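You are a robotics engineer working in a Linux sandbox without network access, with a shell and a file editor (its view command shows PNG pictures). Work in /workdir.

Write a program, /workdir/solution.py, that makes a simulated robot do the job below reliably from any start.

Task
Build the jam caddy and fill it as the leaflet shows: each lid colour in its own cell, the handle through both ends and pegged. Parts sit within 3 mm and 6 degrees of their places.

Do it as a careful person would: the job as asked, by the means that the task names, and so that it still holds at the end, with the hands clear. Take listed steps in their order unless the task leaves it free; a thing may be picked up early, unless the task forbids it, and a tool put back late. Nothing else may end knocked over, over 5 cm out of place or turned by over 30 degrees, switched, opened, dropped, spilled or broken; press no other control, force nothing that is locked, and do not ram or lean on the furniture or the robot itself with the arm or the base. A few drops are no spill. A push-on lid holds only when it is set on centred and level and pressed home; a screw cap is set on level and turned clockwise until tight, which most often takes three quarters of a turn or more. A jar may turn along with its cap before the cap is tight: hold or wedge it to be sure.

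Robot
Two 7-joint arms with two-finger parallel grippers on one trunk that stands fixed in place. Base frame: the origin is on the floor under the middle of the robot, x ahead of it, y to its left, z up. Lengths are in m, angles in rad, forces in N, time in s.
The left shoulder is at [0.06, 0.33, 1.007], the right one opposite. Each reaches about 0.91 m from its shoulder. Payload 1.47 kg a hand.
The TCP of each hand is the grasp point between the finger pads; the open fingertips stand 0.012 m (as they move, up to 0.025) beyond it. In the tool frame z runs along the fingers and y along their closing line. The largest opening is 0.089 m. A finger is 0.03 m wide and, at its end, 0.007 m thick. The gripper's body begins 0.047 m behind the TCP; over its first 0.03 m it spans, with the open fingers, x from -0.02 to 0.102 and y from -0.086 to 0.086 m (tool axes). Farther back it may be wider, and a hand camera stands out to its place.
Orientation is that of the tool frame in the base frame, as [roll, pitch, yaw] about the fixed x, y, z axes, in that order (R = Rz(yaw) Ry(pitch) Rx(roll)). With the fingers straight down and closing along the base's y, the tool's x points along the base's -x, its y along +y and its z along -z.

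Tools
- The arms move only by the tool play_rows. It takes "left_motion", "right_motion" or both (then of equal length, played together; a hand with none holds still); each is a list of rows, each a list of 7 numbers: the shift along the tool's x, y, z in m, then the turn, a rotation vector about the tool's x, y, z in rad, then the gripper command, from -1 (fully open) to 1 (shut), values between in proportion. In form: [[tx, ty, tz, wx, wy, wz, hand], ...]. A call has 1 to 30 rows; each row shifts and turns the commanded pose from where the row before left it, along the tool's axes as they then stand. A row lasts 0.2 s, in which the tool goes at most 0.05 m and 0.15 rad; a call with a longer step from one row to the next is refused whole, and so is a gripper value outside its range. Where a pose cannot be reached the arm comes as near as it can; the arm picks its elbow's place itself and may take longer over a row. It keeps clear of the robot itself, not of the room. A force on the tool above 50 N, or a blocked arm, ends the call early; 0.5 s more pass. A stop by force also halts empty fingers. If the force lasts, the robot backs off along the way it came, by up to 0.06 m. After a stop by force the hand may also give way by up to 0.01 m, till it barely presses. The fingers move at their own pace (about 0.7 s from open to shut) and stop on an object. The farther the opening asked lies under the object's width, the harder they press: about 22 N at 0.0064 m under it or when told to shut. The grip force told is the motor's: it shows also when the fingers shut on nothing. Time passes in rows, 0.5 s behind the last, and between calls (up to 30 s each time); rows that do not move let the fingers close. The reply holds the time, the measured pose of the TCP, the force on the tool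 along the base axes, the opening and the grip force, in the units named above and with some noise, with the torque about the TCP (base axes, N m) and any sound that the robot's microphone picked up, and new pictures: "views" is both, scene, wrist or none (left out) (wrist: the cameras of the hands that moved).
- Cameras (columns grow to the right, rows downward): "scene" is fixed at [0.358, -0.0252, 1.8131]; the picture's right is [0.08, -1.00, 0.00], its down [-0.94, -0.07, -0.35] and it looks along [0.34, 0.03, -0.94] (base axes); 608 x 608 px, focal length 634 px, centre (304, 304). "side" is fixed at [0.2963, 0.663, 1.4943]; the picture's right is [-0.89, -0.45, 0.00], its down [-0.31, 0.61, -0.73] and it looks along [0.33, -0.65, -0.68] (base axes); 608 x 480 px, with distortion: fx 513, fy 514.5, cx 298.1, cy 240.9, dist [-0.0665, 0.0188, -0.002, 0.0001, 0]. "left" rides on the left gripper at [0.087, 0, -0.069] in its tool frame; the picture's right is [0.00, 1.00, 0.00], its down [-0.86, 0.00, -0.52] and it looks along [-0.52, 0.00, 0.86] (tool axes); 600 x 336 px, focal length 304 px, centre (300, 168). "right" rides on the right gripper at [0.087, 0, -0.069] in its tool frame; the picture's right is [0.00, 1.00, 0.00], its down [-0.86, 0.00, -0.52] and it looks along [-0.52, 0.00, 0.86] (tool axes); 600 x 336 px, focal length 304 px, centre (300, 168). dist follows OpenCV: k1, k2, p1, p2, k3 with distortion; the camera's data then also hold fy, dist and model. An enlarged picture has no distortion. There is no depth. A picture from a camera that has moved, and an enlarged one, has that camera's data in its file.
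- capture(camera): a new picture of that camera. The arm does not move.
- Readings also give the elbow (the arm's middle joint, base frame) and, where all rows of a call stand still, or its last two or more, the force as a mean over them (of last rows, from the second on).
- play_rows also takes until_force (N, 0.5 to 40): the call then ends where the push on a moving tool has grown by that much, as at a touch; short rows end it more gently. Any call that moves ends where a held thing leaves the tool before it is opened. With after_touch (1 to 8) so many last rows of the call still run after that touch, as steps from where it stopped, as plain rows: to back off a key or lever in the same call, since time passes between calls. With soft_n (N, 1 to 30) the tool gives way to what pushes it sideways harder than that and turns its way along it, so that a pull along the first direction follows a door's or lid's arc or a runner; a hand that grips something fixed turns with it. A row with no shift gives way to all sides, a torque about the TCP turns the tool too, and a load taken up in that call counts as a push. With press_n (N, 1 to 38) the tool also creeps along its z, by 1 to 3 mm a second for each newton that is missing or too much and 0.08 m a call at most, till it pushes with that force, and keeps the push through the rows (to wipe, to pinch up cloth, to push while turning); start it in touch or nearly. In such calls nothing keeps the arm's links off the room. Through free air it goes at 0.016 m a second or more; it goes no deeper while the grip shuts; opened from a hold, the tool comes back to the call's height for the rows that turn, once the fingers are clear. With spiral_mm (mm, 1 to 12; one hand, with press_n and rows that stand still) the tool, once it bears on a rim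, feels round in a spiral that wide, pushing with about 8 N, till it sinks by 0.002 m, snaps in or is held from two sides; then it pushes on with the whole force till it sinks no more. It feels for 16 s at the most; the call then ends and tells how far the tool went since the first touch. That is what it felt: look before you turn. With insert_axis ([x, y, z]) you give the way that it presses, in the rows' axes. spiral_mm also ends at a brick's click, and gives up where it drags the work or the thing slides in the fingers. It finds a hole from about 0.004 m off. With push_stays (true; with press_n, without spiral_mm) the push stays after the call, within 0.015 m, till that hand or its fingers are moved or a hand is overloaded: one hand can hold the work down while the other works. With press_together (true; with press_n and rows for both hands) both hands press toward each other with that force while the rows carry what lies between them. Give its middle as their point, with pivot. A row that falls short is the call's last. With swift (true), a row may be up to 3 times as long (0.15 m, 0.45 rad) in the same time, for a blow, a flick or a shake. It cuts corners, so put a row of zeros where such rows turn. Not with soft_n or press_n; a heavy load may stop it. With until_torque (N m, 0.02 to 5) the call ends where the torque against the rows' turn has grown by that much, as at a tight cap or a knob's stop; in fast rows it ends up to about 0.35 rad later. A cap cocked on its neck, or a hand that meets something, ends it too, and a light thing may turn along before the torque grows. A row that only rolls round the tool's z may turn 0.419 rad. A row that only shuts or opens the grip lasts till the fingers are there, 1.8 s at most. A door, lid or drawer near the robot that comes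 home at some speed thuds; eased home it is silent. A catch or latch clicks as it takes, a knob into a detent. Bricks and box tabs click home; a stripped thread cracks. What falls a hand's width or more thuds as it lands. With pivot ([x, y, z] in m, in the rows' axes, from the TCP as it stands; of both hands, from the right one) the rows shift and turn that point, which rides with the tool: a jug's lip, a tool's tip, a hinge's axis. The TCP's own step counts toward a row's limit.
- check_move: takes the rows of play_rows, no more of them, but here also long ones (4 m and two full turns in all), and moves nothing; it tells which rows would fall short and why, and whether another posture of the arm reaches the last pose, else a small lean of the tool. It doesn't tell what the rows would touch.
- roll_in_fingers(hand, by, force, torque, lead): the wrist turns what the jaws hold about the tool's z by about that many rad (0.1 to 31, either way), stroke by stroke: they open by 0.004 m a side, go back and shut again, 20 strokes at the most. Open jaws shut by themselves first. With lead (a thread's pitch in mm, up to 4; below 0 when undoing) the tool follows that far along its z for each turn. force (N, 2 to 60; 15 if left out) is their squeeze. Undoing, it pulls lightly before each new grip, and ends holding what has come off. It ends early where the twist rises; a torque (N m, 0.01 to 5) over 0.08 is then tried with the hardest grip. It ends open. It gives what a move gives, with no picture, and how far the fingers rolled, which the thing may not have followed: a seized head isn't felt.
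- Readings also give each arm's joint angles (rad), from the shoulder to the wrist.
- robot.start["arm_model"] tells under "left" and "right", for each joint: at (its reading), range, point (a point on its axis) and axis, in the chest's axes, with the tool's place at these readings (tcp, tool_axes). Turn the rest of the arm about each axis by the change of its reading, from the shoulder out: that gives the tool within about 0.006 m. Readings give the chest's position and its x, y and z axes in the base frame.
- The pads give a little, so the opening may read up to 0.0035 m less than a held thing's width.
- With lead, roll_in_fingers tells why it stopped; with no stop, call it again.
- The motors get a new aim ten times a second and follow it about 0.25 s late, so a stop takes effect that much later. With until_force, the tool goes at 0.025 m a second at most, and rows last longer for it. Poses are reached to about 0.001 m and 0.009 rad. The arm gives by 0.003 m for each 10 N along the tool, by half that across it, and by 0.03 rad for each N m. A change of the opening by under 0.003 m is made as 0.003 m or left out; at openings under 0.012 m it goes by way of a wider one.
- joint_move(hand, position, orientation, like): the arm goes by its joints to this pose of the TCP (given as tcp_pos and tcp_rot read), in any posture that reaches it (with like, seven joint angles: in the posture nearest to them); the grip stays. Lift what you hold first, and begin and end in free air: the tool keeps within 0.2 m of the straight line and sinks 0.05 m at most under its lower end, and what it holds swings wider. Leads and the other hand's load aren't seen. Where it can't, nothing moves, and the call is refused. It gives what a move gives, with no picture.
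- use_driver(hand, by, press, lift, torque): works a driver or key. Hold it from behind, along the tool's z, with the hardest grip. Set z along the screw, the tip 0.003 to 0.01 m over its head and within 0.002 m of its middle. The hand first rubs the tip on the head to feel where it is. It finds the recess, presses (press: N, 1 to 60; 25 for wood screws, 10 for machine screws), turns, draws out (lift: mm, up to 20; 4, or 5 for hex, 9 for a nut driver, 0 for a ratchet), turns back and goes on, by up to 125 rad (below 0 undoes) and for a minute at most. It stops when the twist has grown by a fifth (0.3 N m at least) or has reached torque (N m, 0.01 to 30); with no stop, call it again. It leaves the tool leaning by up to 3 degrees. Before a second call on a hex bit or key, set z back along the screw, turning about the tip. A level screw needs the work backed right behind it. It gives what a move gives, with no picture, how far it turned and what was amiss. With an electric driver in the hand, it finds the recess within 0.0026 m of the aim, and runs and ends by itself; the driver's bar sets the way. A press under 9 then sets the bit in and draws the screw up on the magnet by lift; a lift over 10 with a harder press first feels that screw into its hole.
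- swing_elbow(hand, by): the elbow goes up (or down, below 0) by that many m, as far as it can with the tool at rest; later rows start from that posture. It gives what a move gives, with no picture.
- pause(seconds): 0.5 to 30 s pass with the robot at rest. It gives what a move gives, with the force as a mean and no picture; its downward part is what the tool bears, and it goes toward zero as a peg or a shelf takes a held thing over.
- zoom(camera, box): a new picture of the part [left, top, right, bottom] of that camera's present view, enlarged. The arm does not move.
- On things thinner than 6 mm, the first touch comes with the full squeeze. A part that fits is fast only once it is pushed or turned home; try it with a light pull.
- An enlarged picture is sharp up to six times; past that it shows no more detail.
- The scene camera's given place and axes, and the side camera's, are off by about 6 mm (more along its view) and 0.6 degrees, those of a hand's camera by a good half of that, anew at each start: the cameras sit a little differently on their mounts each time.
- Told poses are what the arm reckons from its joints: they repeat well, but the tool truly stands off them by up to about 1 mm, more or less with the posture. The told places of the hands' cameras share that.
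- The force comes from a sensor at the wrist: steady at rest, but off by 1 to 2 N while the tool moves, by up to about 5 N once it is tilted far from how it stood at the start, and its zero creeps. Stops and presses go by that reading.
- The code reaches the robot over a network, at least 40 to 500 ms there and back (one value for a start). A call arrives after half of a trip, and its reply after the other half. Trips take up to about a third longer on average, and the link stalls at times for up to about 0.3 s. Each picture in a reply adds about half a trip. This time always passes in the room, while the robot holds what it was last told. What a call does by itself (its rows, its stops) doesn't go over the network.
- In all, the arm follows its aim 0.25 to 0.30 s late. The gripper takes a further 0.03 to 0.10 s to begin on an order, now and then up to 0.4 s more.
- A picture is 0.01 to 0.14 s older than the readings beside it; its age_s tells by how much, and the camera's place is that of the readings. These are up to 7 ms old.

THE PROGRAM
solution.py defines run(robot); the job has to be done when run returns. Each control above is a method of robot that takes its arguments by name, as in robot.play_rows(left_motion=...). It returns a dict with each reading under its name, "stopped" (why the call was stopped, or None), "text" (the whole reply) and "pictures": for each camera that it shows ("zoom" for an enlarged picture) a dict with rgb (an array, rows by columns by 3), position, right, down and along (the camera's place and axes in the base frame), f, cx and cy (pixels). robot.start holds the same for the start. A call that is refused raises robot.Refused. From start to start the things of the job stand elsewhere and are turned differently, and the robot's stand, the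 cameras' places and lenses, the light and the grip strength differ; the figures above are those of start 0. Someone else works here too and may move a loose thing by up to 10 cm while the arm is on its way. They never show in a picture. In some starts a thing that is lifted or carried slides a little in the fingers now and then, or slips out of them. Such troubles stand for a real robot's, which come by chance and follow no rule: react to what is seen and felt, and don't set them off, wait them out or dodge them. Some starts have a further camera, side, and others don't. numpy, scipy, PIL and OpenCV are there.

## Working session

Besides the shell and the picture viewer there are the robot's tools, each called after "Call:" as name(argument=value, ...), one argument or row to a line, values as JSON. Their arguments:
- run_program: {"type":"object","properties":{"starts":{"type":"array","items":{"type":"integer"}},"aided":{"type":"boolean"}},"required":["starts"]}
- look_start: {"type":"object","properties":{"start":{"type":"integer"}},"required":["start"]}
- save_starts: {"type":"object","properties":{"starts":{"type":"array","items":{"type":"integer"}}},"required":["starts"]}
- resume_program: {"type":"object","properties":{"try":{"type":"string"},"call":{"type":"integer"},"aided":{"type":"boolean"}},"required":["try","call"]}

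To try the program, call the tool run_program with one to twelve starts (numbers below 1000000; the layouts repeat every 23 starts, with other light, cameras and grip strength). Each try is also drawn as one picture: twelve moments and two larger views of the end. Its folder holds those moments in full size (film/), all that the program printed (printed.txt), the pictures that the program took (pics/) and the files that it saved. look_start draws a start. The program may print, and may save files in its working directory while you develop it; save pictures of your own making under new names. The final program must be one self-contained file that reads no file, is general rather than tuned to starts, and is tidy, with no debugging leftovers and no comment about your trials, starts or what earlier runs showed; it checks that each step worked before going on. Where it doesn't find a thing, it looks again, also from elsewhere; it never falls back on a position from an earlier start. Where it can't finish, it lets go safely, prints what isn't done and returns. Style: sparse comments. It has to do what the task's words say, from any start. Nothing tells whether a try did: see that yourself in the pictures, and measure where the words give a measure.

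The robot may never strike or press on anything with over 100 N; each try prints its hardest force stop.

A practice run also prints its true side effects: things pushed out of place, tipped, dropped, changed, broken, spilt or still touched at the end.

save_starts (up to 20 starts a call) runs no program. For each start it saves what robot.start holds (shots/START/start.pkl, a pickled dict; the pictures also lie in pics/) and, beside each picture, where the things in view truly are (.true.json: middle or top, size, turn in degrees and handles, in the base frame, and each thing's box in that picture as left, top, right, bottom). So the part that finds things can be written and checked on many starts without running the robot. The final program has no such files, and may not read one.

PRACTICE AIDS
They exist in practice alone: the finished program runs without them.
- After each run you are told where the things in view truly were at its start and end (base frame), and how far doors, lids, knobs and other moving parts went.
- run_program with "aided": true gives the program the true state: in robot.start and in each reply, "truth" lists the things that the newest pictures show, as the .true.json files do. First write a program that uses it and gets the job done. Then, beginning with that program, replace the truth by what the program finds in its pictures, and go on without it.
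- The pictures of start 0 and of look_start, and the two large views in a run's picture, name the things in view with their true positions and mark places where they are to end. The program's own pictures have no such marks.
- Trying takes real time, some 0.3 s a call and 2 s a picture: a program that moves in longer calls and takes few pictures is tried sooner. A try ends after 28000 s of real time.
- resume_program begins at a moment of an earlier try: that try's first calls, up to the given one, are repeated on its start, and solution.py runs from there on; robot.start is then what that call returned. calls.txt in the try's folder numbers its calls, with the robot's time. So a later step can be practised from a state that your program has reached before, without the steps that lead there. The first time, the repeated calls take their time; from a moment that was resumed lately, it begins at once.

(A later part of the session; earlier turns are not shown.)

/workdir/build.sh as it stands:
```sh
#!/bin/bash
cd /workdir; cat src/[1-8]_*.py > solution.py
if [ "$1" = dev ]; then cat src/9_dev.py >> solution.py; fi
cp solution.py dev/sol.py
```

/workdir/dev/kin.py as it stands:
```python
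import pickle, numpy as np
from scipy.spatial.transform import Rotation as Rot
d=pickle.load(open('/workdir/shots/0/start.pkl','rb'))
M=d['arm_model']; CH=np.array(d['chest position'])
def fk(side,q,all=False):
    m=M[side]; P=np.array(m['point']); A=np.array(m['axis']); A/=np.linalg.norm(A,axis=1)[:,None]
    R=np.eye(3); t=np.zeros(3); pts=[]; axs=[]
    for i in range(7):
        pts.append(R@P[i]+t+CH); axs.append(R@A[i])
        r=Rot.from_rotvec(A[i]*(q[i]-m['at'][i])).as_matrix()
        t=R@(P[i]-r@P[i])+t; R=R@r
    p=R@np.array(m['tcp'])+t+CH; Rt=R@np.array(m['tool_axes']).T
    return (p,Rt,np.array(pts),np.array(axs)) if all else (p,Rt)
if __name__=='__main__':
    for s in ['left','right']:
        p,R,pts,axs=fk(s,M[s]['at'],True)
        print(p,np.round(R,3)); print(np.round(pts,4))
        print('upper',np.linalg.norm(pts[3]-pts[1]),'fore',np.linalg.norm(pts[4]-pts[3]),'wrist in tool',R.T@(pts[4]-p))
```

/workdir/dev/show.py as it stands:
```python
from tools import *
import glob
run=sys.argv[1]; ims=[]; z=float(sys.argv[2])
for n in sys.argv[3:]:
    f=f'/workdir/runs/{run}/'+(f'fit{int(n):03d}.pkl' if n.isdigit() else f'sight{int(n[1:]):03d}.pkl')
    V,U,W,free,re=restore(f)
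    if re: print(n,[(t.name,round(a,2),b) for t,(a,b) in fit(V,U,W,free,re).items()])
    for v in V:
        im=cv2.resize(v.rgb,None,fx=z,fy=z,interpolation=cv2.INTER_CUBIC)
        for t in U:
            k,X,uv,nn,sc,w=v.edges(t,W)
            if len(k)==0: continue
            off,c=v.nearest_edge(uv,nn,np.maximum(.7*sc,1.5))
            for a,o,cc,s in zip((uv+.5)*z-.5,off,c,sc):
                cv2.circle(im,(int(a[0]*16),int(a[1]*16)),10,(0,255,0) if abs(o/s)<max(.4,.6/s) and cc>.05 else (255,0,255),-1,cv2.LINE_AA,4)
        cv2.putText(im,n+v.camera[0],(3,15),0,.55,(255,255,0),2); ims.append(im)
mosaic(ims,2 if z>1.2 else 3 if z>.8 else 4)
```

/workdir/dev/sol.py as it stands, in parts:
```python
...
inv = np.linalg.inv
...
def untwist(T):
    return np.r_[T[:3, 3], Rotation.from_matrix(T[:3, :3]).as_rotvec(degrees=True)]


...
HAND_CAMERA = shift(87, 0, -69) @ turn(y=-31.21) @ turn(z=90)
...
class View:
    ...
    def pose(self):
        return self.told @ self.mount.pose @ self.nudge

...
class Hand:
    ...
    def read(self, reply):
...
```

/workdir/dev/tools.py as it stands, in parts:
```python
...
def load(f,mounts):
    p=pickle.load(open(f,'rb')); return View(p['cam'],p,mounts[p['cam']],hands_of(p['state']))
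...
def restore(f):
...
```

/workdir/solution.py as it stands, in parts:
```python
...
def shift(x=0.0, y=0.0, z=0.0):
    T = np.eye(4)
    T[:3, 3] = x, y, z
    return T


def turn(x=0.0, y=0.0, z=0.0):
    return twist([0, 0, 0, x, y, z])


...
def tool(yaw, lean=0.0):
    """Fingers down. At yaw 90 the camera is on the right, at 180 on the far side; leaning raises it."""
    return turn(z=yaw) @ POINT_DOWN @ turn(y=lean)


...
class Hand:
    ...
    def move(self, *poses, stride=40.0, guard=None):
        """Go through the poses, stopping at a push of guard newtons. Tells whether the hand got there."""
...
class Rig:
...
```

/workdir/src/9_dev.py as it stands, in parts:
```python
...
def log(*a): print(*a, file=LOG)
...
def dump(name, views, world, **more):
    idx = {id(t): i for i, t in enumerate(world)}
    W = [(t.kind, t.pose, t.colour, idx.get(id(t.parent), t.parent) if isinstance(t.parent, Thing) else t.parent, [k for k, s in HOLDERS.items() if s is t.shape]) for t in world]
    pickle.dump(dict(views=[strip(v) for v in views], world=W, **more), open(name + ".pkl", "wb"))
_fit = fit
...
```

```bash
cd /workdir; tail -32 runs/008_start0/solution.py; cd dev; python - <<'E'
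import pickle,numpy as np
from kin import fk
np.set_printoptions(precision=2,suppress=True,linewidth=190)
L=pickle.load(open('../runs/008_start0/log.pkl','rb')); print(L[0]); print(len(L))
E
```

```text
import sys; sys.path.insert(0,'/workdir/dev')
from lib import *
def run(robot):
    b=Bot(robot); L='left'
    b.go(L,[0.62,0.05,0.92],ori(90,10)); b.upd(robot.pause(seconds=0.5))
    p,R=b.pose(L); rng=np.random.default_rng(0); log=[]
    def step(d,n=1,**kw):
        nonlocal p
        p=p+np.array(d); r=b.upd(robot.play_rows(left_motion=[[*map(float,R.T@d/n),0,0,0,-1]]*n,**kw))
        log.append((p.copy(),r['left_tcp_pos'],r['left_tcp_rot'],r['left_joint angles'],r['clock']))
    for k in range(25): step(np.array([0.0002,0,0]))
    for k in range(25): step(np.array([-0.0002,0,0]))
    for k in range(25): step(np.array([0,0,-0.0004]))
    for k in range(25): step(np.array([0,0,0.0004]))
    for k in range(10):
        d=rng.normal(size=3)*0.004; step(d); step(-d)
    pickle.dump(log,open('log.pkl','wb'))
(array([0.62, 0.05, 0.92]), [0.6203, 0.0509, 0.9193], [-3.141, -0.174, -1.571], [0.653, 0.536, -0.316, 1.494, 0.363, 1.094, -1.349], 5.1)
120
```

```bash
cd /workdir/dev; python - <<'E'
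import pickle,numpy as np
from kin import fk
np.set_printoptions(precision=2,suppress=True,linewidth=190)
L=pickle.load(open('../runs/008_start0/log.pkl','rb'))
for i in list(range(0,14))+list(range(50,62))+list(range(100,108)):
    p,t,r,q,_=L[i]; qd=np.round(np.degrees(q),1); f=fk('left',np.radians(qd))[0]
    print(i,(p-L[0][0])*1000,(np.array(t)-L[0][0])*1000,'fk-told',(f-t)*1000,qd,r)
E
cat > t5.py <<'E'
from tools import *
import sol; sol.LOG=open('/dev/null','w')
for grp in ((11,12,13),(17,18,19,20),(21,22),(23,24,25,26)):
  for n in grp:
    V,U,W,free,re=restore(f'../runs/010_start0/fit{n:03d}.pkl'); F=U[0]
    if n==grp[0]: P=F.pose.copy()
    out=[]
    for v in V:
        F.pose=P.copy(); sol._fit([v],[F],W,{F:(3,3,3,1,1,1)}); out.append(untwist(inv(P)@F.pose))
    print(n,V[0].hands['left'][0][:3,3],*out)
  print()
E
cd ..; ./build.sh dev; cd dev; python t5.py
```

```text
0 [0. 0. 0.] [-0.2  0.1  0. ] fk-told [-0.14 -0.11  0.15] [ 37.4  30.7 -18.1  85.6  20.8  62.7 -77.3] [-3.141, -0.174, -1.571]
1 [0.2 0.  0. ] [-0.2  0.   0. ] fk-told [-0.14 -0.01  0.15] [ 37.4  30.7 -18.1  85.6  20.8  62.7 -77.3] [-3.141, -0.174, -1.572]
2 [0.4 0.  0. ] [-0.2  0.1  0. ] fk-told [-0.14 -0.11  0.15] [ 37.4  30.7 -18.1  85.6  20.8  62.7 -77.3] [-3.141, -0.174, -1.571]
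3 [0.6 0.  0. ] [ 0.4 -0.5  0.9] fk-told [-0.19 -0.32 -0.33] [ 39.2  31.2 -20.5  85.2  22.2  63.2 -78. ] [-3.141, -0.174, -1.571]
4 [0.8 0.  0. ] [ 0.5 -0.5  0.9] fk-told [ 0.15 -0.64  0.42] [ 39.2  31.2 -20.5  85.1  22.2  63.2 -78. ] [-3.141, -0.174, -1.571]
5 [1. 0. 0.] [ 0.4 -0.5  0.9] fk-told [ 0.25 -0.64  0.42] [ 39.2  31.2 -20.5  85.1  22.2  63.2 -78. ] [-3.141, -0.174, -1.571]
6 [1.2 0.  0. ] [ 0.4 -0.5  0.9] fk-told [ 0.25 -0.64  0.42] [ 39.2  31.2 -20.5  85.1  22.2  63.2 -78. ] [-3.141, -0.174, -1.571]
7 [1.4 0.  0. ] [ 1.7 -0.5  0.9] fk-told [0.11 0.36 0.28] [ 39.   31.4 -20.5  84.8  22.3  63.4 -78.1] [-3.141, -0.174, -1.571]
8 [1.6 0.  0. ] [ 1.6 -0.5  0.9] fk-told [0.21 0.36 0.28] [ 39.   31.4 -20.5  84.8  22.3  63.4 -78.1] [-3.141, -0.174, -1.571]
9 [1.8 0.  0. ] [ 1.6 -0.5  0.9] fk-told [0.63 0.3  0.43] [ 39.   31.4 -20.5  84.8  22.3  63.3 -78.1] [-3.141, -0.174, -1.571]
10 [2. 0. 0.] [ 1.6 -0.5  0.9] fk-told [0.63 0.3  0.43] [ 39.   31.4 -20.5  84.8  22.3  63.3 -78.1] [-3.141, -0.174, -1.571]
11 [2.2 0.  0. ] [ 1.6 -0.6  0.9] fk-told [0.21 0.46 0.28] [ 39.   31.4 -20.5  84.8  22.3  63.4 -78.1] [-3.141, -0.174, -1.571]
12 [2.4 0.  0. ] [ 2.4 -0.2  0.7] fk-told [ 0.11 -0.56  0.3 ] [ 38.9  31.6 -20.4  84.5  22.3  63.5 -78.1] [-3.141, -0.174, -1.571]
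13 [2.6 0.  0. ] [ 2.5 -0.2  0.8] fk-told [ 0.01 -0.56  0.2 ] [ 38.9  31.6 -20.4  84.5  22.3  63.5 -78.1] [-3.141, -0.174, -1.571]
50 [-0.2  0.  -0.4] [-0.4 -0.6  0.9] fk-told [-0.02 -0.42  0.28] [ 39.2  31.  -20.4  85.4  22.1  63.1 -78. ] [-3.141, -0.174, -1.571]
51 [-0.2  0.  -0.8] [-0.5 -0.6 -0.2] fk-told [-0.07 -0.06 -0.28] [ 39.2  31.1 -20.4  85.5  22.1  63.  -78. ] [-3.141, -0.174, -1.571]
52 [-0.2  0.  -1.2] [-0.4 -0.6 -0.1] fk-told [-0.17 -0.06 -0.38] [ 39.2  31.1 -20.4  85.5  22.1  63.  -78. ] [-3.141, -0.174, -1.571]
53 [-0.2  0.  -1.6] [-0.7 -0.5 -1.1] fk-told [ 0.48 -0.2   0.1 ] [ 39.1  31.1 -20.3  85.6  22.2  62.8 -78. ] [-3.141, -0.174, -1.571]
54 [-0.2  0.  -2. ] [-0.6 -0.4 -1. ] fk-told [ 0.38 -0.3  -0.  ] [ 39.1  31.1 -20.3  85.6  22.2  62.8 -78. ] [-3.141, -0.174, -1.571]
55 [-0.2  0.  -2.4] [-0.6 -0.4 -1. ] fk-told [ 0.38 -0.3  -0.  ] [ 39.1  31.1 -20.3  85.6  22.2  62.8 -78. ] [-3.141, -0.174, -1.571]
56 [-0.2  0.  -2.8] [-0.5 -0.5 -2.3] fk-told [ 0.13  0.15 -0.37] [ 39.1  31.2 -20.3  85.7  22.2  62.7 -78.1] [-3.141, -0.174, -1.571]
57 [-0.2  0.  -3.2] [-0.4 -0.5 -2.1] fk-told [ 0.03  0.15 -0.57] [ 39.1  31.2 -20.3  85.7  22.2  62.7 -78.1] [-3.141, -0.174, -1.571]
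58 [-0.2  0.  -3.6] [-0.6 -0.7 -3.3] fk-told [0.2  0.61 0.04] [ 39.1  31.2 -20.3  85.8  22.2  62.6 -78.1] [-3.141, -0.174, -1.571]
59 [-0.2  0.  -4. ] [-0.5 -0.7 -3.2] fk-told [ 0.1   0.61 -0.06] [ 39.1  31.2 -20.3  85.8  22.2  62.6 -78.1] [-3.141, -0.174, -1.571]
60 [-0.2  0.  -4.4] [-0.5 -0.4 -4.1] fk-told [-0.59 -0.54 -0.9 ] [ 39.1  31.3 -20.2  85.9  22.3  62.5 -78.2] [-3.141, -0.174, -1.571]
61 [-0.2  0.  -4.8] [-0.5 -0.4 -4.1] fk-told [-0.1  -0.29 -0.8 ] [ 39.1  31.3 -20.2  85.9  22.2  62.4 -78.2] [-3.141, -0.174, -1.571]
100 [ 0.3  -0.53  2.56] [ 0.7 -1.3  2.9] fk-told [-0.06 -0.41  0.63] [ 38.9  31.1 -20.1  84.8  21.9  63.5 -77.7] [-3.141, -0.174, -1.571]
101 [-0.2  0.   0. ] [-0.8 -0.4  0.7] fk-told [0.67 0.4  0.48] [ 38.9  30.9 -20.1  85.5  21.9  63.  -77.9] [-3.141, -0.174, -1.572]
102 [ 0.22 -2.14  1.45] [-0.2 -3.2  2.6] fk-told [-0.14 -0.13  0.21] [ 39.   31.1 -20.   84.9  21.9  63.4 -77.6] [-3.141, -0.174, -1.572]
103 [-0.2  0.   0. ] [-0.3 -0.1  0.7] fk-told [ 0.09  0.02 -0.11] [ 38.8  31.  -20.   85.4  21.9  63.1 -77.9] [-3.141, -0.174, -1.571]
104 [ 5.02  3.79 -2.81] [ 4.5  2.9 -2.1] fk-told [ 0.22  0.34 -0.02] [ 38.1  31.8 -19.9  84.6  22.2  63.2 -78.4] [-3.141, -0.174, -1.571]
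105 [-0.2  0.   0. ] [-0.6 -0.4  0.9] fk-told [ 0.42 -0.33 -0.34] [ 38.8  31.  -19.9  85.4  21.8  63.  -77.8] [-3.141, -0.174, -1.572]
106 [-5.26 -2.49  0.17] [-5.5 -3.2  1.1] fk-told [-0.14  0.29 -0.15] [ 39.3  30.1 -19.8  86.7  21.6  62.5 -77.4] [-3.141, -0.174, -1.572]
107 [-0.2  0.   0. ] [-0.7 -0.8  0.9] fk-told [-0.19 -0.21 -0.31] [ 38.7  30.9 -19.7  85.5  21.7  63.  -77.8] [-3.141, -0.174, -1.572]
11 [693.3 -57.  827.4] [ 0.08 -0.24 -0.54  0.07  0.05 -0.06] [-0.09 -0.4   0.19  0.09  0.09 -0.21]
12 [692.3 -56.9 825.1] [ 0.24 -0.26 -0.45  0.01  0.05  0.  ] [-0.07 -0.45  0.16  0.08  0.09 -0.21]
13 [693.5 -56.7 827.9] [ 0.23 -0.19 -0.62  0.05  0.02 -0.01] [-0.09 -0.48  0.15  0.08  0.09 -0.22]

17 [574.8 -61.1 828.3] [-0.01 -0.43 -0.02 -0.12 -0.21  0.24] [ 0.3  -0.35  0.79  0.1   0.01 -0.15]
18 [574.9 -61.2 827.3] [ 0.18 -0.83 -0.16 -0.08 -0.19  0.36] [ 0.25 -0.66  0.89  0.12  0.05 -0.04]
19 [575.9 -59.9 821.5] [-0.09 -0.66 -0.1  -0.01 -0.09  0.33] [ 0.21 -0.74  0.84  0.1   0.05 -0.04]
20 [575.1 -60.3 823.7] [-0.03 -0.62  0.2   0.03  0.    0.27] [ 0.2  -0.76  0.85  0.1   0.03 -0.03]

21 [574.8 -66.2 827.2] [ 0.2   0.09 -0.48  0.06 -0.36  0.35] [ 0.11 -0.36  0.37  0.08  0.02 -0.  ]
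22 [574.2 -66.1 822.8] [ 0.    0.05 -0.66  0.11  0.07  0.31] [ 0.08 -0.42  0.39  0.08  0.02 -0.02]

23 [574.6 -71.3 827.8] [ 0.99  0.45 -0.92  0.26 -0.16  0.31] [ 0.43 -0.48  0.57  0.11  0.02 -0.08]
24 [574.3 -71.2 826.1] [ 0.97  0.33 -0.68  0.18 -0.09  0.33] [ 0.46 -0.45  0.62  0.11  0.03 -0.1 ]
25 [574.1 -69.8 820.5] [ 1.24  0.56 -0.8   0.16 -0.24  0.45] [ 0.36 -0.41  0.65  0.12  0.01 -0.11]
26 [575.1 -68.7 822.6] [ 1.38  0.9  -1.4   0.43 -0.05  0.4 ] [ 0.37 -0.38  0.64  0.12  0.02 -0.1 ]
```

```bash
cd /workdir/dev; python - <<'E'
import pickle,numpy as np,re
np.set_printoptions(precision=1,suppress=True,linewidth=250)
L=pickle.load(open('../runs/008_start0/log.pkl','rb'))
C=np.array([l[0] for l in L])*1000; M=np.array([l[1] for l in L])*1000
for a,b,k in ((0,25,0),(25,50,0),(50,75,2),(75,100,2)):
    print('cmd',C[a:b,k]%100); print('got',M[a:b,k]%100)
print((M[100:]%1).T); print((M-C)[100:].T)
import json; print(open('../runs/010_start0/pics/'+sorted(f for f in __import__('os').listdir('../runs/010_start0/pics') if f.endswith('json') and 'true' not in f)[12]).read())
from tools import *
np.set_printoptions(precision=4,suppress=True,linewidth=250)
for n in range(9,27):
    v=restore(f'../runs/010_start0/fit{n:03d}.pkl')[0][0]; T=v.told@inv(HAND_CAMERA); R=Rotation.from_matrix(T[:3,:3])
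    print(n,v.hands['left'][0][:3,3],R.as_euler('xyz',degrees=True),R.as_euler('xyz'),R.as_quat())
E
```

```text
cmd [20.5 20.7 20.9 21.1 21.3 21.5 21.7 21.9 22.1 22.3 22.5 22.7 22.9 23.1 23.3 23.5 23.7 23.9 24.1 24.3 24.5 24.7 24.9 25.1 25.3]
got [20.3 20.3 20.3 20.9 21.  20.9 20.9 22.2 22.1 22.1 22.1 22.1 22.9 23.  22.9 22.9 23.  23.9 23.9 23.9 23.9 23.9 25.  25.  25. ]
cmd [25.1 24.9 24.7 24.5 24.3 24.1 23.9 23.7 23.5 23.3 23.1 22.9 22.7 22.5 22.3 22.1 21.9 21.7 21.5 21.3 21.1 20.9 20.7 20.5 20.3]
got [25.  25.  25.  25.  23.7 23.7 23.7 23.7 23.7 22.8 22.8 22.8 22.8 22.3 21.9 21.9 21.9 21.9 21.  20.9 20.9 21.  20.9 20.  20.1]
cmd [18.9 18.5 18.1 17.7 17.3 16.9 16.5 16.1 15.7 15.3 14.9 14.5 14.1 13.7 13.3 12.9 12.5 12.1 11.7 11.3 10.9 10.5 10.1  9.7  9.3]
got [20.2 19.1 19.2 18.2 18.3 18.3 17.  17.2 16.  16.1 15.2 15.2 15.2 14.1 14.2 13.2 13.2 13.2 12.  12.1 11.3 11.3 11.3 10.  10.1]
cmd [ 9.7 10.1 10.5 10.9 11.3 11.7 12.1 12.5 12.9 13.3 13.7 14.1 14.5 14.9 15.3 15.7 16.1 16.5 16.9 17.3 17.7 18.1 18.5 18.9 19.3]
got [10.1 10.1 11.4 11.3 12.  12.2 12.2 13.1 13.1 14.3 14.3 14.3 15.1 15.  16.  16.  16.  17.4 17.2 18.4 18.2 19.3 19.2 19.2 20.2]
[[0.2 0.7 0.3 0.2 0.  0.9 0.  0.8 0.7 0.2 0.  0.1 0.9 0.9 0.1 0.  0.  0.  0.7 0.1]
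 [0.5 0.4 0.6 0.7 0.7 0.4 0.6 0.  0.4 0.8 0.7 0.1 0.8 0.  0.8 0.  0.2 0.  0.7 0.1]
 [0.2 0.  0.9 0.  0.2 0.2 0.4 0.2 0.6 0.8 0.8 0.8 0.5 0.  0.1 0.5 0.  0.1 0.3 0. ]]
[[ 0.4 -0.6 -0.4 -0.1 -0.5 -0.4 -0.2 -0.5 -0.3 -0.1 -0.4 -0.2 -0.  -0.4 -0.7 -0.3  0.1 -0.3  0.1 -0.2]
 [-0.8 -0.4 -1.1 -0.1 -0.9 -0.4 -0.7 -0.8 -0.5 -1.   0.1 -0.7 -0.2 -0.8 -0.3 -0.8  0.  -0.8 -0.3 -0.7]
 [ 0.3  0.7  1.2  0.7  0.7  0.9  0.9  0.9  1.3  0.5  0.8  0.5  0.7  0.7  0.4  0.2  0.7  0.8  1.1  0.7]]
{"position": [0.6363, -0.0712, 1.0172], "right": [-0.0015, -1.0, 0.0005], "down": [-0.9998, 0.0015, 0.0198], "along": [-0.0198, -0.0005, -0.9998], "f": 304.1, "cx": 300.0, "cy": 168.0, "age_s": 0.037}
9 [607.8 310.  849.6] [179.9174 -25.2578 -91.5092] [ 3.1402 -0.4408 -1.5971] [-0.6807  0.6991 -0.152  -0.1571]
10 [692.8 -58.2 926.3] [179.9902 -24.9783 -90.3691] [ 3.1414 -0.436  -1.5772] [-0.6881  0.6926 -0.1524 -0.1535]
11 [693.3 -57.  827.4] [179.6855 -25.0337 -89.2365] [ 3.1361 -0.4369 -1.5575] [ 0.6945 -0.6861  0.1524  0.1541]
12 [692.3 -56.9 825.1] [179.7502 -26.0388 -89.2658] [ 3.1372 -0.4545 -1.558 ] [ 0.693  -0.6848  0.1588  0.1598]
13 [693.5 -56.7 827.9] [179.7895 -26.0087 -89.7756] [ 3.1379 -0.4539 -1.5669] [ 0.69   -0.6879  0.1582  0.1601]
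14 [692.7 -57.2 913.6] [179.4897 -25.7303 -89.4233] [ 3.1327 -0.4491 -1.5607] [ 0.6921 -0.6866  0.1552  0.1597]
15 [662.3 307.2 849.5] [-179.8887  -20.1251  -91.5525] [-3.1396 -0.3512 -1.5979] [-0.6869  0.7055 -0.1225 -0.1245]
16 [573.4 -59.2 926.6] [-179.8219  -20.0293  -90.008 ] [-3.1385 -0.3496 -1.5709] [ 0.6965 -0.6962  0.124   0.1219]
17 [574.8 -61.1 828.3] [179.6201 -20.4242 -89.4407] [ 3.135  -0.3565 -1.561 ] [ 0.6989 -0.6929  0.1237  0.1271]
18 [574.9 -61.2 827.3] [179.2041 -20.7801 -89.6757] [ 3.1277 -0.3627 -1.5651] [ 0.6966 -0.6944  0.1231  0.132 ]
19 [575.9 -59.9 821.5] [178.7083 -20.3503 -89.4875] [ 3.119  -0.3552 -1.5619] [ 0.6976 -0.6942  0.1177  0.1322]
20 [575.1 -60.3 823.7] [179.3833 -19.5394 -89.6704] [ 3.1308 -0.341  -1.565 ] [ 0.6982 -0.6955  0.1166  0.1234]
21 [574.8 -66.2 827.2] [179.1856  -9.4506 -89.6879] [ 3.1274 -0.1649 -1.5653] [ 0.7062 -0.7032  0.0534  0.0631]
22 [574.2 -66.1 822.8] [179.116   -8.4493 -89.6528] [ 3.1262 -0.1475 -1.5647] [ 0.7069 -0.7034  0.0468  0.0574]
23 [574.6 -71.3 827.8] [179.4677   2.7503 -89.992 ] [ 3.1323  0.048  -1.5707] [ 0.707  -0.7068 -0.0203 -0.0137]
24 [574.3 -71.2 826.1] [179.6123   1.8681 -89.7954] [ 3.1348  0.0326 -1.5672] [ 0.7083 -0.7057 -0.0139 -0.0091]
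25 [574.1 -69.8 820.5] [178.7256   3.5015 -89.8341] [ 3.1193  0.0611 -1.5679] [ 0.708  -0.7055 -0.0295 -0.0137]
26 [575.1 -68.7 822.6] [178.1904   3.9401 -89.909 ] [ 3.11    0.0688 -1.5692] [ 0.7075 -0.7057 -0.0355 -0.0131]
```

```bash
cd /workdir; cat > dev/ctl.py <<'E'

def run(robot):
    import pickle
    rig = Rig(robot); h = rig.hands["left"]; rng = np.random.default_rng(0); log = []
    def go(T, tag):
        h.move(T); h.aim = T; log.append((tag, T, h.pose, h.joints))
    P = shift(620, 20, 930) @ tool(90, 20)
    go(P, "go")
    for name, ax in (("z", (0, 0, 1)), ("x", (1, 0, 0)), ("y", (0, 1, 0))):
        for k in range(1, 11):
            go(shift(620, 20, 930) @ turn(*(0.15 * k * np.array(ax))) @ tool(90, 20), name)
    for k in range(14):
        go(shift(*(np.array([620, 20, 930]) + rng.normal(0, 3, 3))) @ turn(*rng.normal(0, 2, 3)) @ tool(90, 20), "r90")
    for k in range(14):
        go(shift(*(np.array([620, 20, 930]) + rng.normal(0, 3, 3))) @ turn(*rng.normal(0, 2, 3)) @ tool(180, 20), "r180")
    pickle.dump(log, open("log.pkl", "wb"))
E
./build.sh; cat dev/ctl.py >> solution.py
```

```text
(no output)
```

Call:
run_program(
  starts=[0],
)

```text
start 0: the program ran to its end; ended at 61 s after 59 calls; force stops 0; side effects: none; picture: runs/012_start0/film.png
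truly, at the start (base frame, m): caddy frame middle [0.746, 0.0, 0.795], turned -91.0 degrees; side slat middle [0.6, 0.302, 0.748], turned -91.0 degrees; side slat middle [0.655, 0.301, 0.748], turned -91.0 degrees; long divider middle [0.713, 0.3, 0.748], turned -91.0 degrees; short divider middle [0.772, 0.37, 0.748], turned -91.0 degrees; short divider middle [0.771, 0.225, 0.748], turned -91.0 degrees; strawberry jam jar middle [0.683, -0.294, 0.76], turned -116.0 degrees; apricot jam jar middle [0.597, -0.378, 0.76], turned -99.0 degrees; plum jam jar middle [0.684, -0.209, 0.76], turned -82.0 degrees; gooseberry jam jar middle [0.598, -0.293, 0.76], turned -115.0 degrees; blueberry jam jar middle [0.682, -0.379, 0.76], turned -98.0 degrees; lemon jam jar middle [0.599, -0.208, 0.76], turned -81.0 degrees; handle bar middle [0.763, -0.29, 0.749], turned -91.0 degrees; peg middle [0.603, 0.162, 0.752], turned -91.0 degrees; peg middle [0.673, 0.161, 0.752], turned -91.0 degrees
truly, at the end (base frame, m): caddy frame middle [0.746, 0.0, 0.795], turned -91.0 degrees; side slat middle [0.6, 0.302, 0.748], turned -91.0 degrees; side slat middle [0.655, 0.301, 0.748], turned -91.0 degrees; long divider middle [0.713, 0.3, 0.748], turned -91.0 degrees; short divider middle [0.772, 0.37, 0.748], turned -91.0 degrees; short divider middle [0.771, 0.225, 0.748], turned -91.0 degrees; strawberry jam jar middle [0.683, -0.294, 0.76], turned -116.0 degrees; apricot jam jar middle [0.597, -0.378, 0.76], turned -99.0 degrees; plum jam jar middle [0.684, -0.209, 0.76], turned -82.0 degrees; gooseberry jam jar middle [0.598, -0.293, 0.76], turned -115.0 degrees; blueberry jam jar middle [0.682, -0.379, 0.76], turned -98.0 degrees; lemon jam jar middle [0.599, -0.208, 0.76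], turned -81.0 degrees; handle bar middle [0.763, -0.29, 0.749], turned -91.0 degrees; peg middle [0.603, 0.162, 0.752], turned -91.0 degrees; peg middle [0.673, 0.161, 0.752], turned -91.0 degrees; cream work board middle [0.806, -0.001, 0.738], turned -91.0 degrees
```

```bash
cd /workdir/dev; python - <<'E'
from tools import *
L=pickle.load(open('../runs/012_start0/log.pkl','rb'))
e=lambda T:Rotation.from_matrix(T[:3,:3]).as_euler('xyz',degrees=True)
for tag,C,M,q in L: print(tag,C[:3,3],e(C),'|',M[:3,3],e(M),'| err',M[:3,3]-C[:3,3],untwist(M@inv(C))[3:])
E
```

```text
go [620.  20. 930.] [180. -20. -90.] | [620.2  20.3 929.8] [-179.97  -19.88  -90.01] | err [ 0.2  0.3 -0.2] [ 0.12 -0.03 -0.  ]
z [620.  20. 930.] [180.   -20.   -89.85] | [619.7  20.3 930.1] [-179.91  -19.88  -90.18] | err [-0.3  0.3  0.1] [ 0.12 -0.09 -0.3 ]
z [620.  20. 930.] [180.  -20.  -89.7] | [619.7  20.3 930.3] [-179.91  -19.88  -89.67] | err [-0.3  0.3  0.3] [ 0.12 -0.09  0.06]
z [620.  20. 930.] [180.   -20.   -89.55] | [619.7  20.3 930.1] [-179.91  -19.88  -89.67] | err [-0.3  0.3  0.1] [ 0.12 -0.08 -0.09]
z [620.  20. 930.] [180.  -20.  -89.4] | [619.7  20.3 930.2] [-179.91  -19.88  -89.67] | err [-0.3  0.3  0.2] [ 0.12 -0.08 -0.24]
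z [620.  20. 930.] [-180.    -20.    -89.25] | [619.7  20.3 930.2] [-179.91  -19.88  -89.21] | err [-0.3  0.3  0.2] [ 0.12 -0.08  0.07]
z [620.  20. 930.] [180.  -20.  -89.1] | [619.7  20.3 930.2] [-179.91  -19.88  -89.21] | err [-0.3  0.3  0.2] [ 0.12 -0.08 -0.08]
z [620.  20. 930.] [180.   -20.   -88.95] | [619.7  20.3 930.1] [-179.91  -19.88  -89.21] | err [-0.3  0.3  0.1] [ 0.12 -0.08 -0.23]
z [620.  20. 930.] [180.  -20.  -88.8] | [619.7  20.3 930.2] [-179.91  -19.88  -88.69] | err [-0.3  0.3  0.2] [ 0.12 -0.08  0.14]
z [620.  20. 930.] [180.   -20.   -88.65] | [619.9  20.2 930.4] [-179.91  -19.88  -88.69] | err [-0.1  0.2  0.4] [ 0.12 -0.08 -0.01]
z [620.  20. 930.] [-180.   -20.   -88.5] | [620.   20.2 930.4] [-179.91  -19.88  -88.69] | err [0.  0.2 0.4] [ 0.12 -0.08 -0.16]
x [620.  20. 930.] [-180.    -19.85  -90.  ] | [619.9  20.  930.3] [-179.91  -19.88  -90.01] | err [-0.1  0.   0.3] [-0.03 -0.09  0.02]
x [620.  20. 930.] [180.  -19.7 -90. ] | [619.9  20.1 930.4] [-179.91  -19.88  -89.9 ] | err [-0.1  0.1  0.4] [-0.18 -0.09  0.13]
x [620.  20. 930.] [180.   -19.55 -90.  ] | [619.9  20.1 930.4] [-179.97  -19.42  -89.9 ] | err [-0.1  0.1  0.4] [ 0.13 -0.03  0.11]
x [620.  20. 930.] [180.  -19.4 -90. ] | [619.9  20.  930.5] [-179.97  -19.42  -89.9 ] | err [-0.1  0.   0.5] [-0.02 -0.03  0.11]
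x [620.  20. 930.] [180.   -19.25 -90.  ] | [619.9  20.1 930.5] [-179.97  -19.42  -89.9 ] | err [-0.1  0.1  0.5] [-0.17 -0.03  0.11]
x [620.  20. 930.] [-180.   -19.1  -90. ] | [619.9  20.  930.4] [-179.98  -18.91  -89.78] | err [-0.1  0.   0.4] [ 0.19 -0.02  0.23]
x [620.  20. 930.] [180.   -18.95 -90.  ] | [619.9  19.9 930.5] [179.97 -18.91 -89.9 ] | err [-0.1 -0.1  0.5] [0.04 0.03 0.09]
x [620.  20. 930.] [-180.   -18.8  -90. ] | [619.9  20.  930.5] [179.97 -18.91 -89.9 ] | err [-0.1  0.   0.5] [-0.11  0.03  0.09]
x [620.  20. 930.] [180.   -18.65 -90.  ] | [619.9  20.  930.5] [179.97 -18.91 -89.9 ] | err [-0.1  0.   0.5] [-0.26  0.03  0.09]
x [620.  20. 930.] [180.  -18.5 -90. ] | [620.   19.9 930.6] [179.98 -18.39 -89.9 ] | err [ 0.  -0.1  0.6] [0.11 0.02 0.1 ]
y [620.  20. 930.] [179.84 -20.   -89.95] | [619.7  19.7 930.5] [-179.91  -19.6   -90.01] | err [-0.3 -0.3  0.5] [ 0.4  -0.24  0.02]
y [620.  20. 930.] [179.68 -20.   -89.89] | [619.7  19.8 930.3] [179.56 -20.17 -89.78] | err [-0.3 -0.2  0.3] [-0.17  0.11  0.07]
y [620.  20. 930.] [179.52 -20.   -89.84] | [619.8  20.  930.4] [179.56 -20.17 -89.78] | err [-0.2  0.   0.4] [-0.17 -0.04  0.07]
y [620.  20. 930.] [179.36 -20.   -89.78] | [619.8  20.  930.4] [179.56 -20.17 -89.78] | err [-0.2  0.   0.4] [-0.17 -0.19  0.07]
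y [620.  20. 930.] [179.2  -20.   -89.73] | [619.8  20.  930.4] [179.56 -20.17 -89.78] | err [-0.2  0.   0.4] [-0.17 -0.34  0.07]
y [620.  20. 930.] [179.04 -20.   -89.67] | [620.1  20.  930.6] [178.99 -19.71 -89.61] | err [0.1 0.  0.6] [0.29 0.05 0.04]
y [620.  20. 930.] [178.88 -20.   -89.62] | [619.9  19.9 930.4] [178.99 -19.71 -89.61] | err [-0.1 -0.1  0.4] [ 0.29 -0.1   0.04]
y [620.  20. 930.] [178.72 -20.   -89.56] | [619.9  19.9 930.5] [178.99 -19.71 -89.61] | err [-0.1 -0.1  0.5] [ 0.29 -0.25  0.04]
y [620.  20. 930.] [178.56 -19.99 -89.51] | [620.1  20.  930.4] [178.48 -19.77 -89.38] | err [0.1 0.  0.4] [0.23 0.08 0.1 ]
y [620.  20. 930.] [178.4  -19.99 -89.45] | [620.   19.9 930.4] [178.48 -19.77 -89.38] | err [ 0.  -0.1  0.4] [ 0.23 -0.07  0.1 ]
r90 [620.38  19.6  931.92] [-178.86  -19.79  -89.66] | [620.5  20.2 932.4] [-178.88  -19.6   -89.67] | err [0.12 0.6  0.48] [ 0.2   0.02 -0.01]
r90 [623.91  22.84 927.89] [-178.65  -22.53  -90.41] | [623.9  22.6 928.2] [-178.59  -22.29  -90.47] | err [-0.01 -0.24  0.31] [ 0.24 -0.06 -0.04]
r90 [613.02  19.34 926.26] [-178.82  -21.45  -91.05] | [612.8  19.6 926.4] [-178.59  -21.26  -91.27] | err [-0.22  0.26  0.14] [ 0.19 -0.22 -0.14]
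r90 [621.23  23.13 929.61] [-178.59  -17.27  -89.75] | [621.1  24.  930.1] [-178.59  -17.3   -89.61] | err [-0.13  0.87  0.49] [-0.03  0.    0.14]
r90 [622.71  20.28 927.77] [-179.02  -21.84  -89.91] | [622.   20.1 928. ] [-178.99  -21.6   -89.9 ] | err [-0.71 -0.18  0.23] [ 0.24 -0.03  0.02]
r90 [616.97  19.37 929.52] [179.55 -18.92 -89.14] | [617.2  19.7 929.7] [179.62 -18.79 -89.21] | err [0.23 0.33 0.18] [ 0.12 -0.06 -0.05]
r90 [618.04  19.61 932.35] [-177.29  -17.06  -87.83] | [617.8  19.5 933.1] [-177.22  -17.02  -87.66] | err [-0.24 -0.11  0.75] [ 0.05 -0.06  0.19]
r90 [624.04  22.34 930.79] [176.87 -20.5  -84.99] | [623.9  21.9 931.4] [176.99 -20.68 -85.08] | err [-0.14 -0.44  0.61] [-0.17 -0.13 -0.05]
r90 [625.4   23.95 931.07] [179.98 -22.42 -88.68] | [624.9  23.8 931.4] [179.68 -22.29 -88.58] | err [-0.5  -0.15  0.33] [ 0.12  0.28 -0.01]
r90 [616.13  21.19 931.29] [-177.52  -18.56  -92.14] | [615.9  21.6 931.7] [-177.5   -18.39  -92.19] | err [-0.23  0.41  0.41] [ 0.17 -0.02 -0.04]
r90 [618.69  16.49 935.22] [179.3  -20.99 -90.27] | [618.6  16.6 935.2] [179.39 -21.08 -90.53] | err [-0.09  0.11 -0.02] [-0.09 -0.09 -0.22]
r90 [624.75  23.96 931.9 ] [179.83 -24.41 -88.57] | [624.8  24.3 932.4] [179.68 -24.12 -88.64] | err [0.05 0.34 0.5 ] [ 0.28  0.14 -0.13]
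r90 [623.01  18.15 935.47] [-178.61  -22.66  -88.63] | [622.8  18.4 936.2] [-178.82  -22.98  -88.69] | err [-0.21  0.25  0.73] [-0.32  0.18 -0.14]
r90 [620.15  26.01 930.57] [-179.16  -21.25  -92.48] | [620.3  26.7 930.4] [-178.88  -21.31  -92.7 ] | err [ 0.15  0.69 -0.17] [-0.08 -0.26 -0.12]
r180 [616.17  21.89 931.74] [-177.27  -21.56    2.41] | [616.6  22.2 932.3] [-177.5   -21.6     2.52] | err [0.43 0.31 0.56] [-0.22 -0.05  0.03]
r180 [619.14  24.72 928.7 ] [178.45 -19.47   2.59] | [619.1  25.1 929.5] [178.48 -19.48   2.52] | err [-0.04  0.38  0.8 ] [ 0.03 -0.01 -0.06]
r180 [620.48  18.24 925.98] [177.06 -18.92   2.96] | [620.8  18.6 926.6] [177.27 -19.02   2.92] | err [0.32 0.36 0.62] [ 0.21 -0.09  0.03]
r180 [619.51  16.78 932.62] [177.23 -21.38   2.22] | [620.   17.6 932.8] [177.39 -21.49   2.01] | err [0.49 0.82 0.18] [ 0.15 -0.1  -0.16]
r180 [613.25  21.16 928.26] [-179.77  -20.15    0.32] | [613.4  21.2 928.8] [-179.79  -20.      0.52] | err [0.15 0.04 0.54] [-0.03  0.16  0.18]
r180 [622.08  17.72 934.26] [-178.43  -18.34    1.82] | [622.2  17.8 934.6] [-178.19  -18.51    1.49] | err [0.12 0.08 0.34] [ 0.24 -0.16 -0.25]
r180 [622.36  22.53 930.23] [176.96 -20.28  -0.49] | [622.9  22.  930.9] [177.1  -20.23  -0.69] | err [ 0.54 -0.53  0.67] [ 0.13  0.06 -0.15]
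r180 [615.73  20.78 928.29] [177.77 -22.06   1.34] | [615.7  21.2 928.8] [177.79 -22.12   0.97] | err [-0.03  0.42  0.51] [ 0.02 -0.05 -0.36]
r180 [621.08  23.97 929.96] [-177.76  -17.22    1.59] | [620.6  23.9 929.8] [-177.79  -17.19    1.72] | err [-0.48 -0.07 -0.16] [-0.03  0.03  0.12]
r180 [612.9   23.69 931.02] [-179.1   -19.26    0.46] | [612.8  23.5 931.5] [-178.99  -19.19    0.52] | err [-0.1  -0.19  0.48] [0.1  0.07 0.09]
r180 [620.96  18.92 924.3 ] [179.73 -21.6    2.26] | [621.1  19.7 924.6] [179.91 -21.49   2.01] | err [0.14 0.78 0.3 ] [ 0.16  0.12 -0.19]
r180 [619.13  20.25 927.45] [178.91 -20.05  -2.6 ] | [619.2  20.6 927.8] [179.16 -20.17  -2.58] | err [0.07 0.35 0.35] [ 0.23 -0.13  0.11]
r180 [620.9   19.68 926.44] [174.92 -18.93   1.1 ] | [620.8  19.8 927.2] [175.1  -18.85   1.03] | err [-0.1   0.12  0.76] [ 0.16  0.08 -0.01]
r180 [618.41  19.29 935.45] [179.89 -19.83  -2.94] | [618.3  19.6 936.2] [179.91 -19.71  -2.98] | err [-0.11  0.31  0.75] [ 0.02  0.12 -0.04]
```

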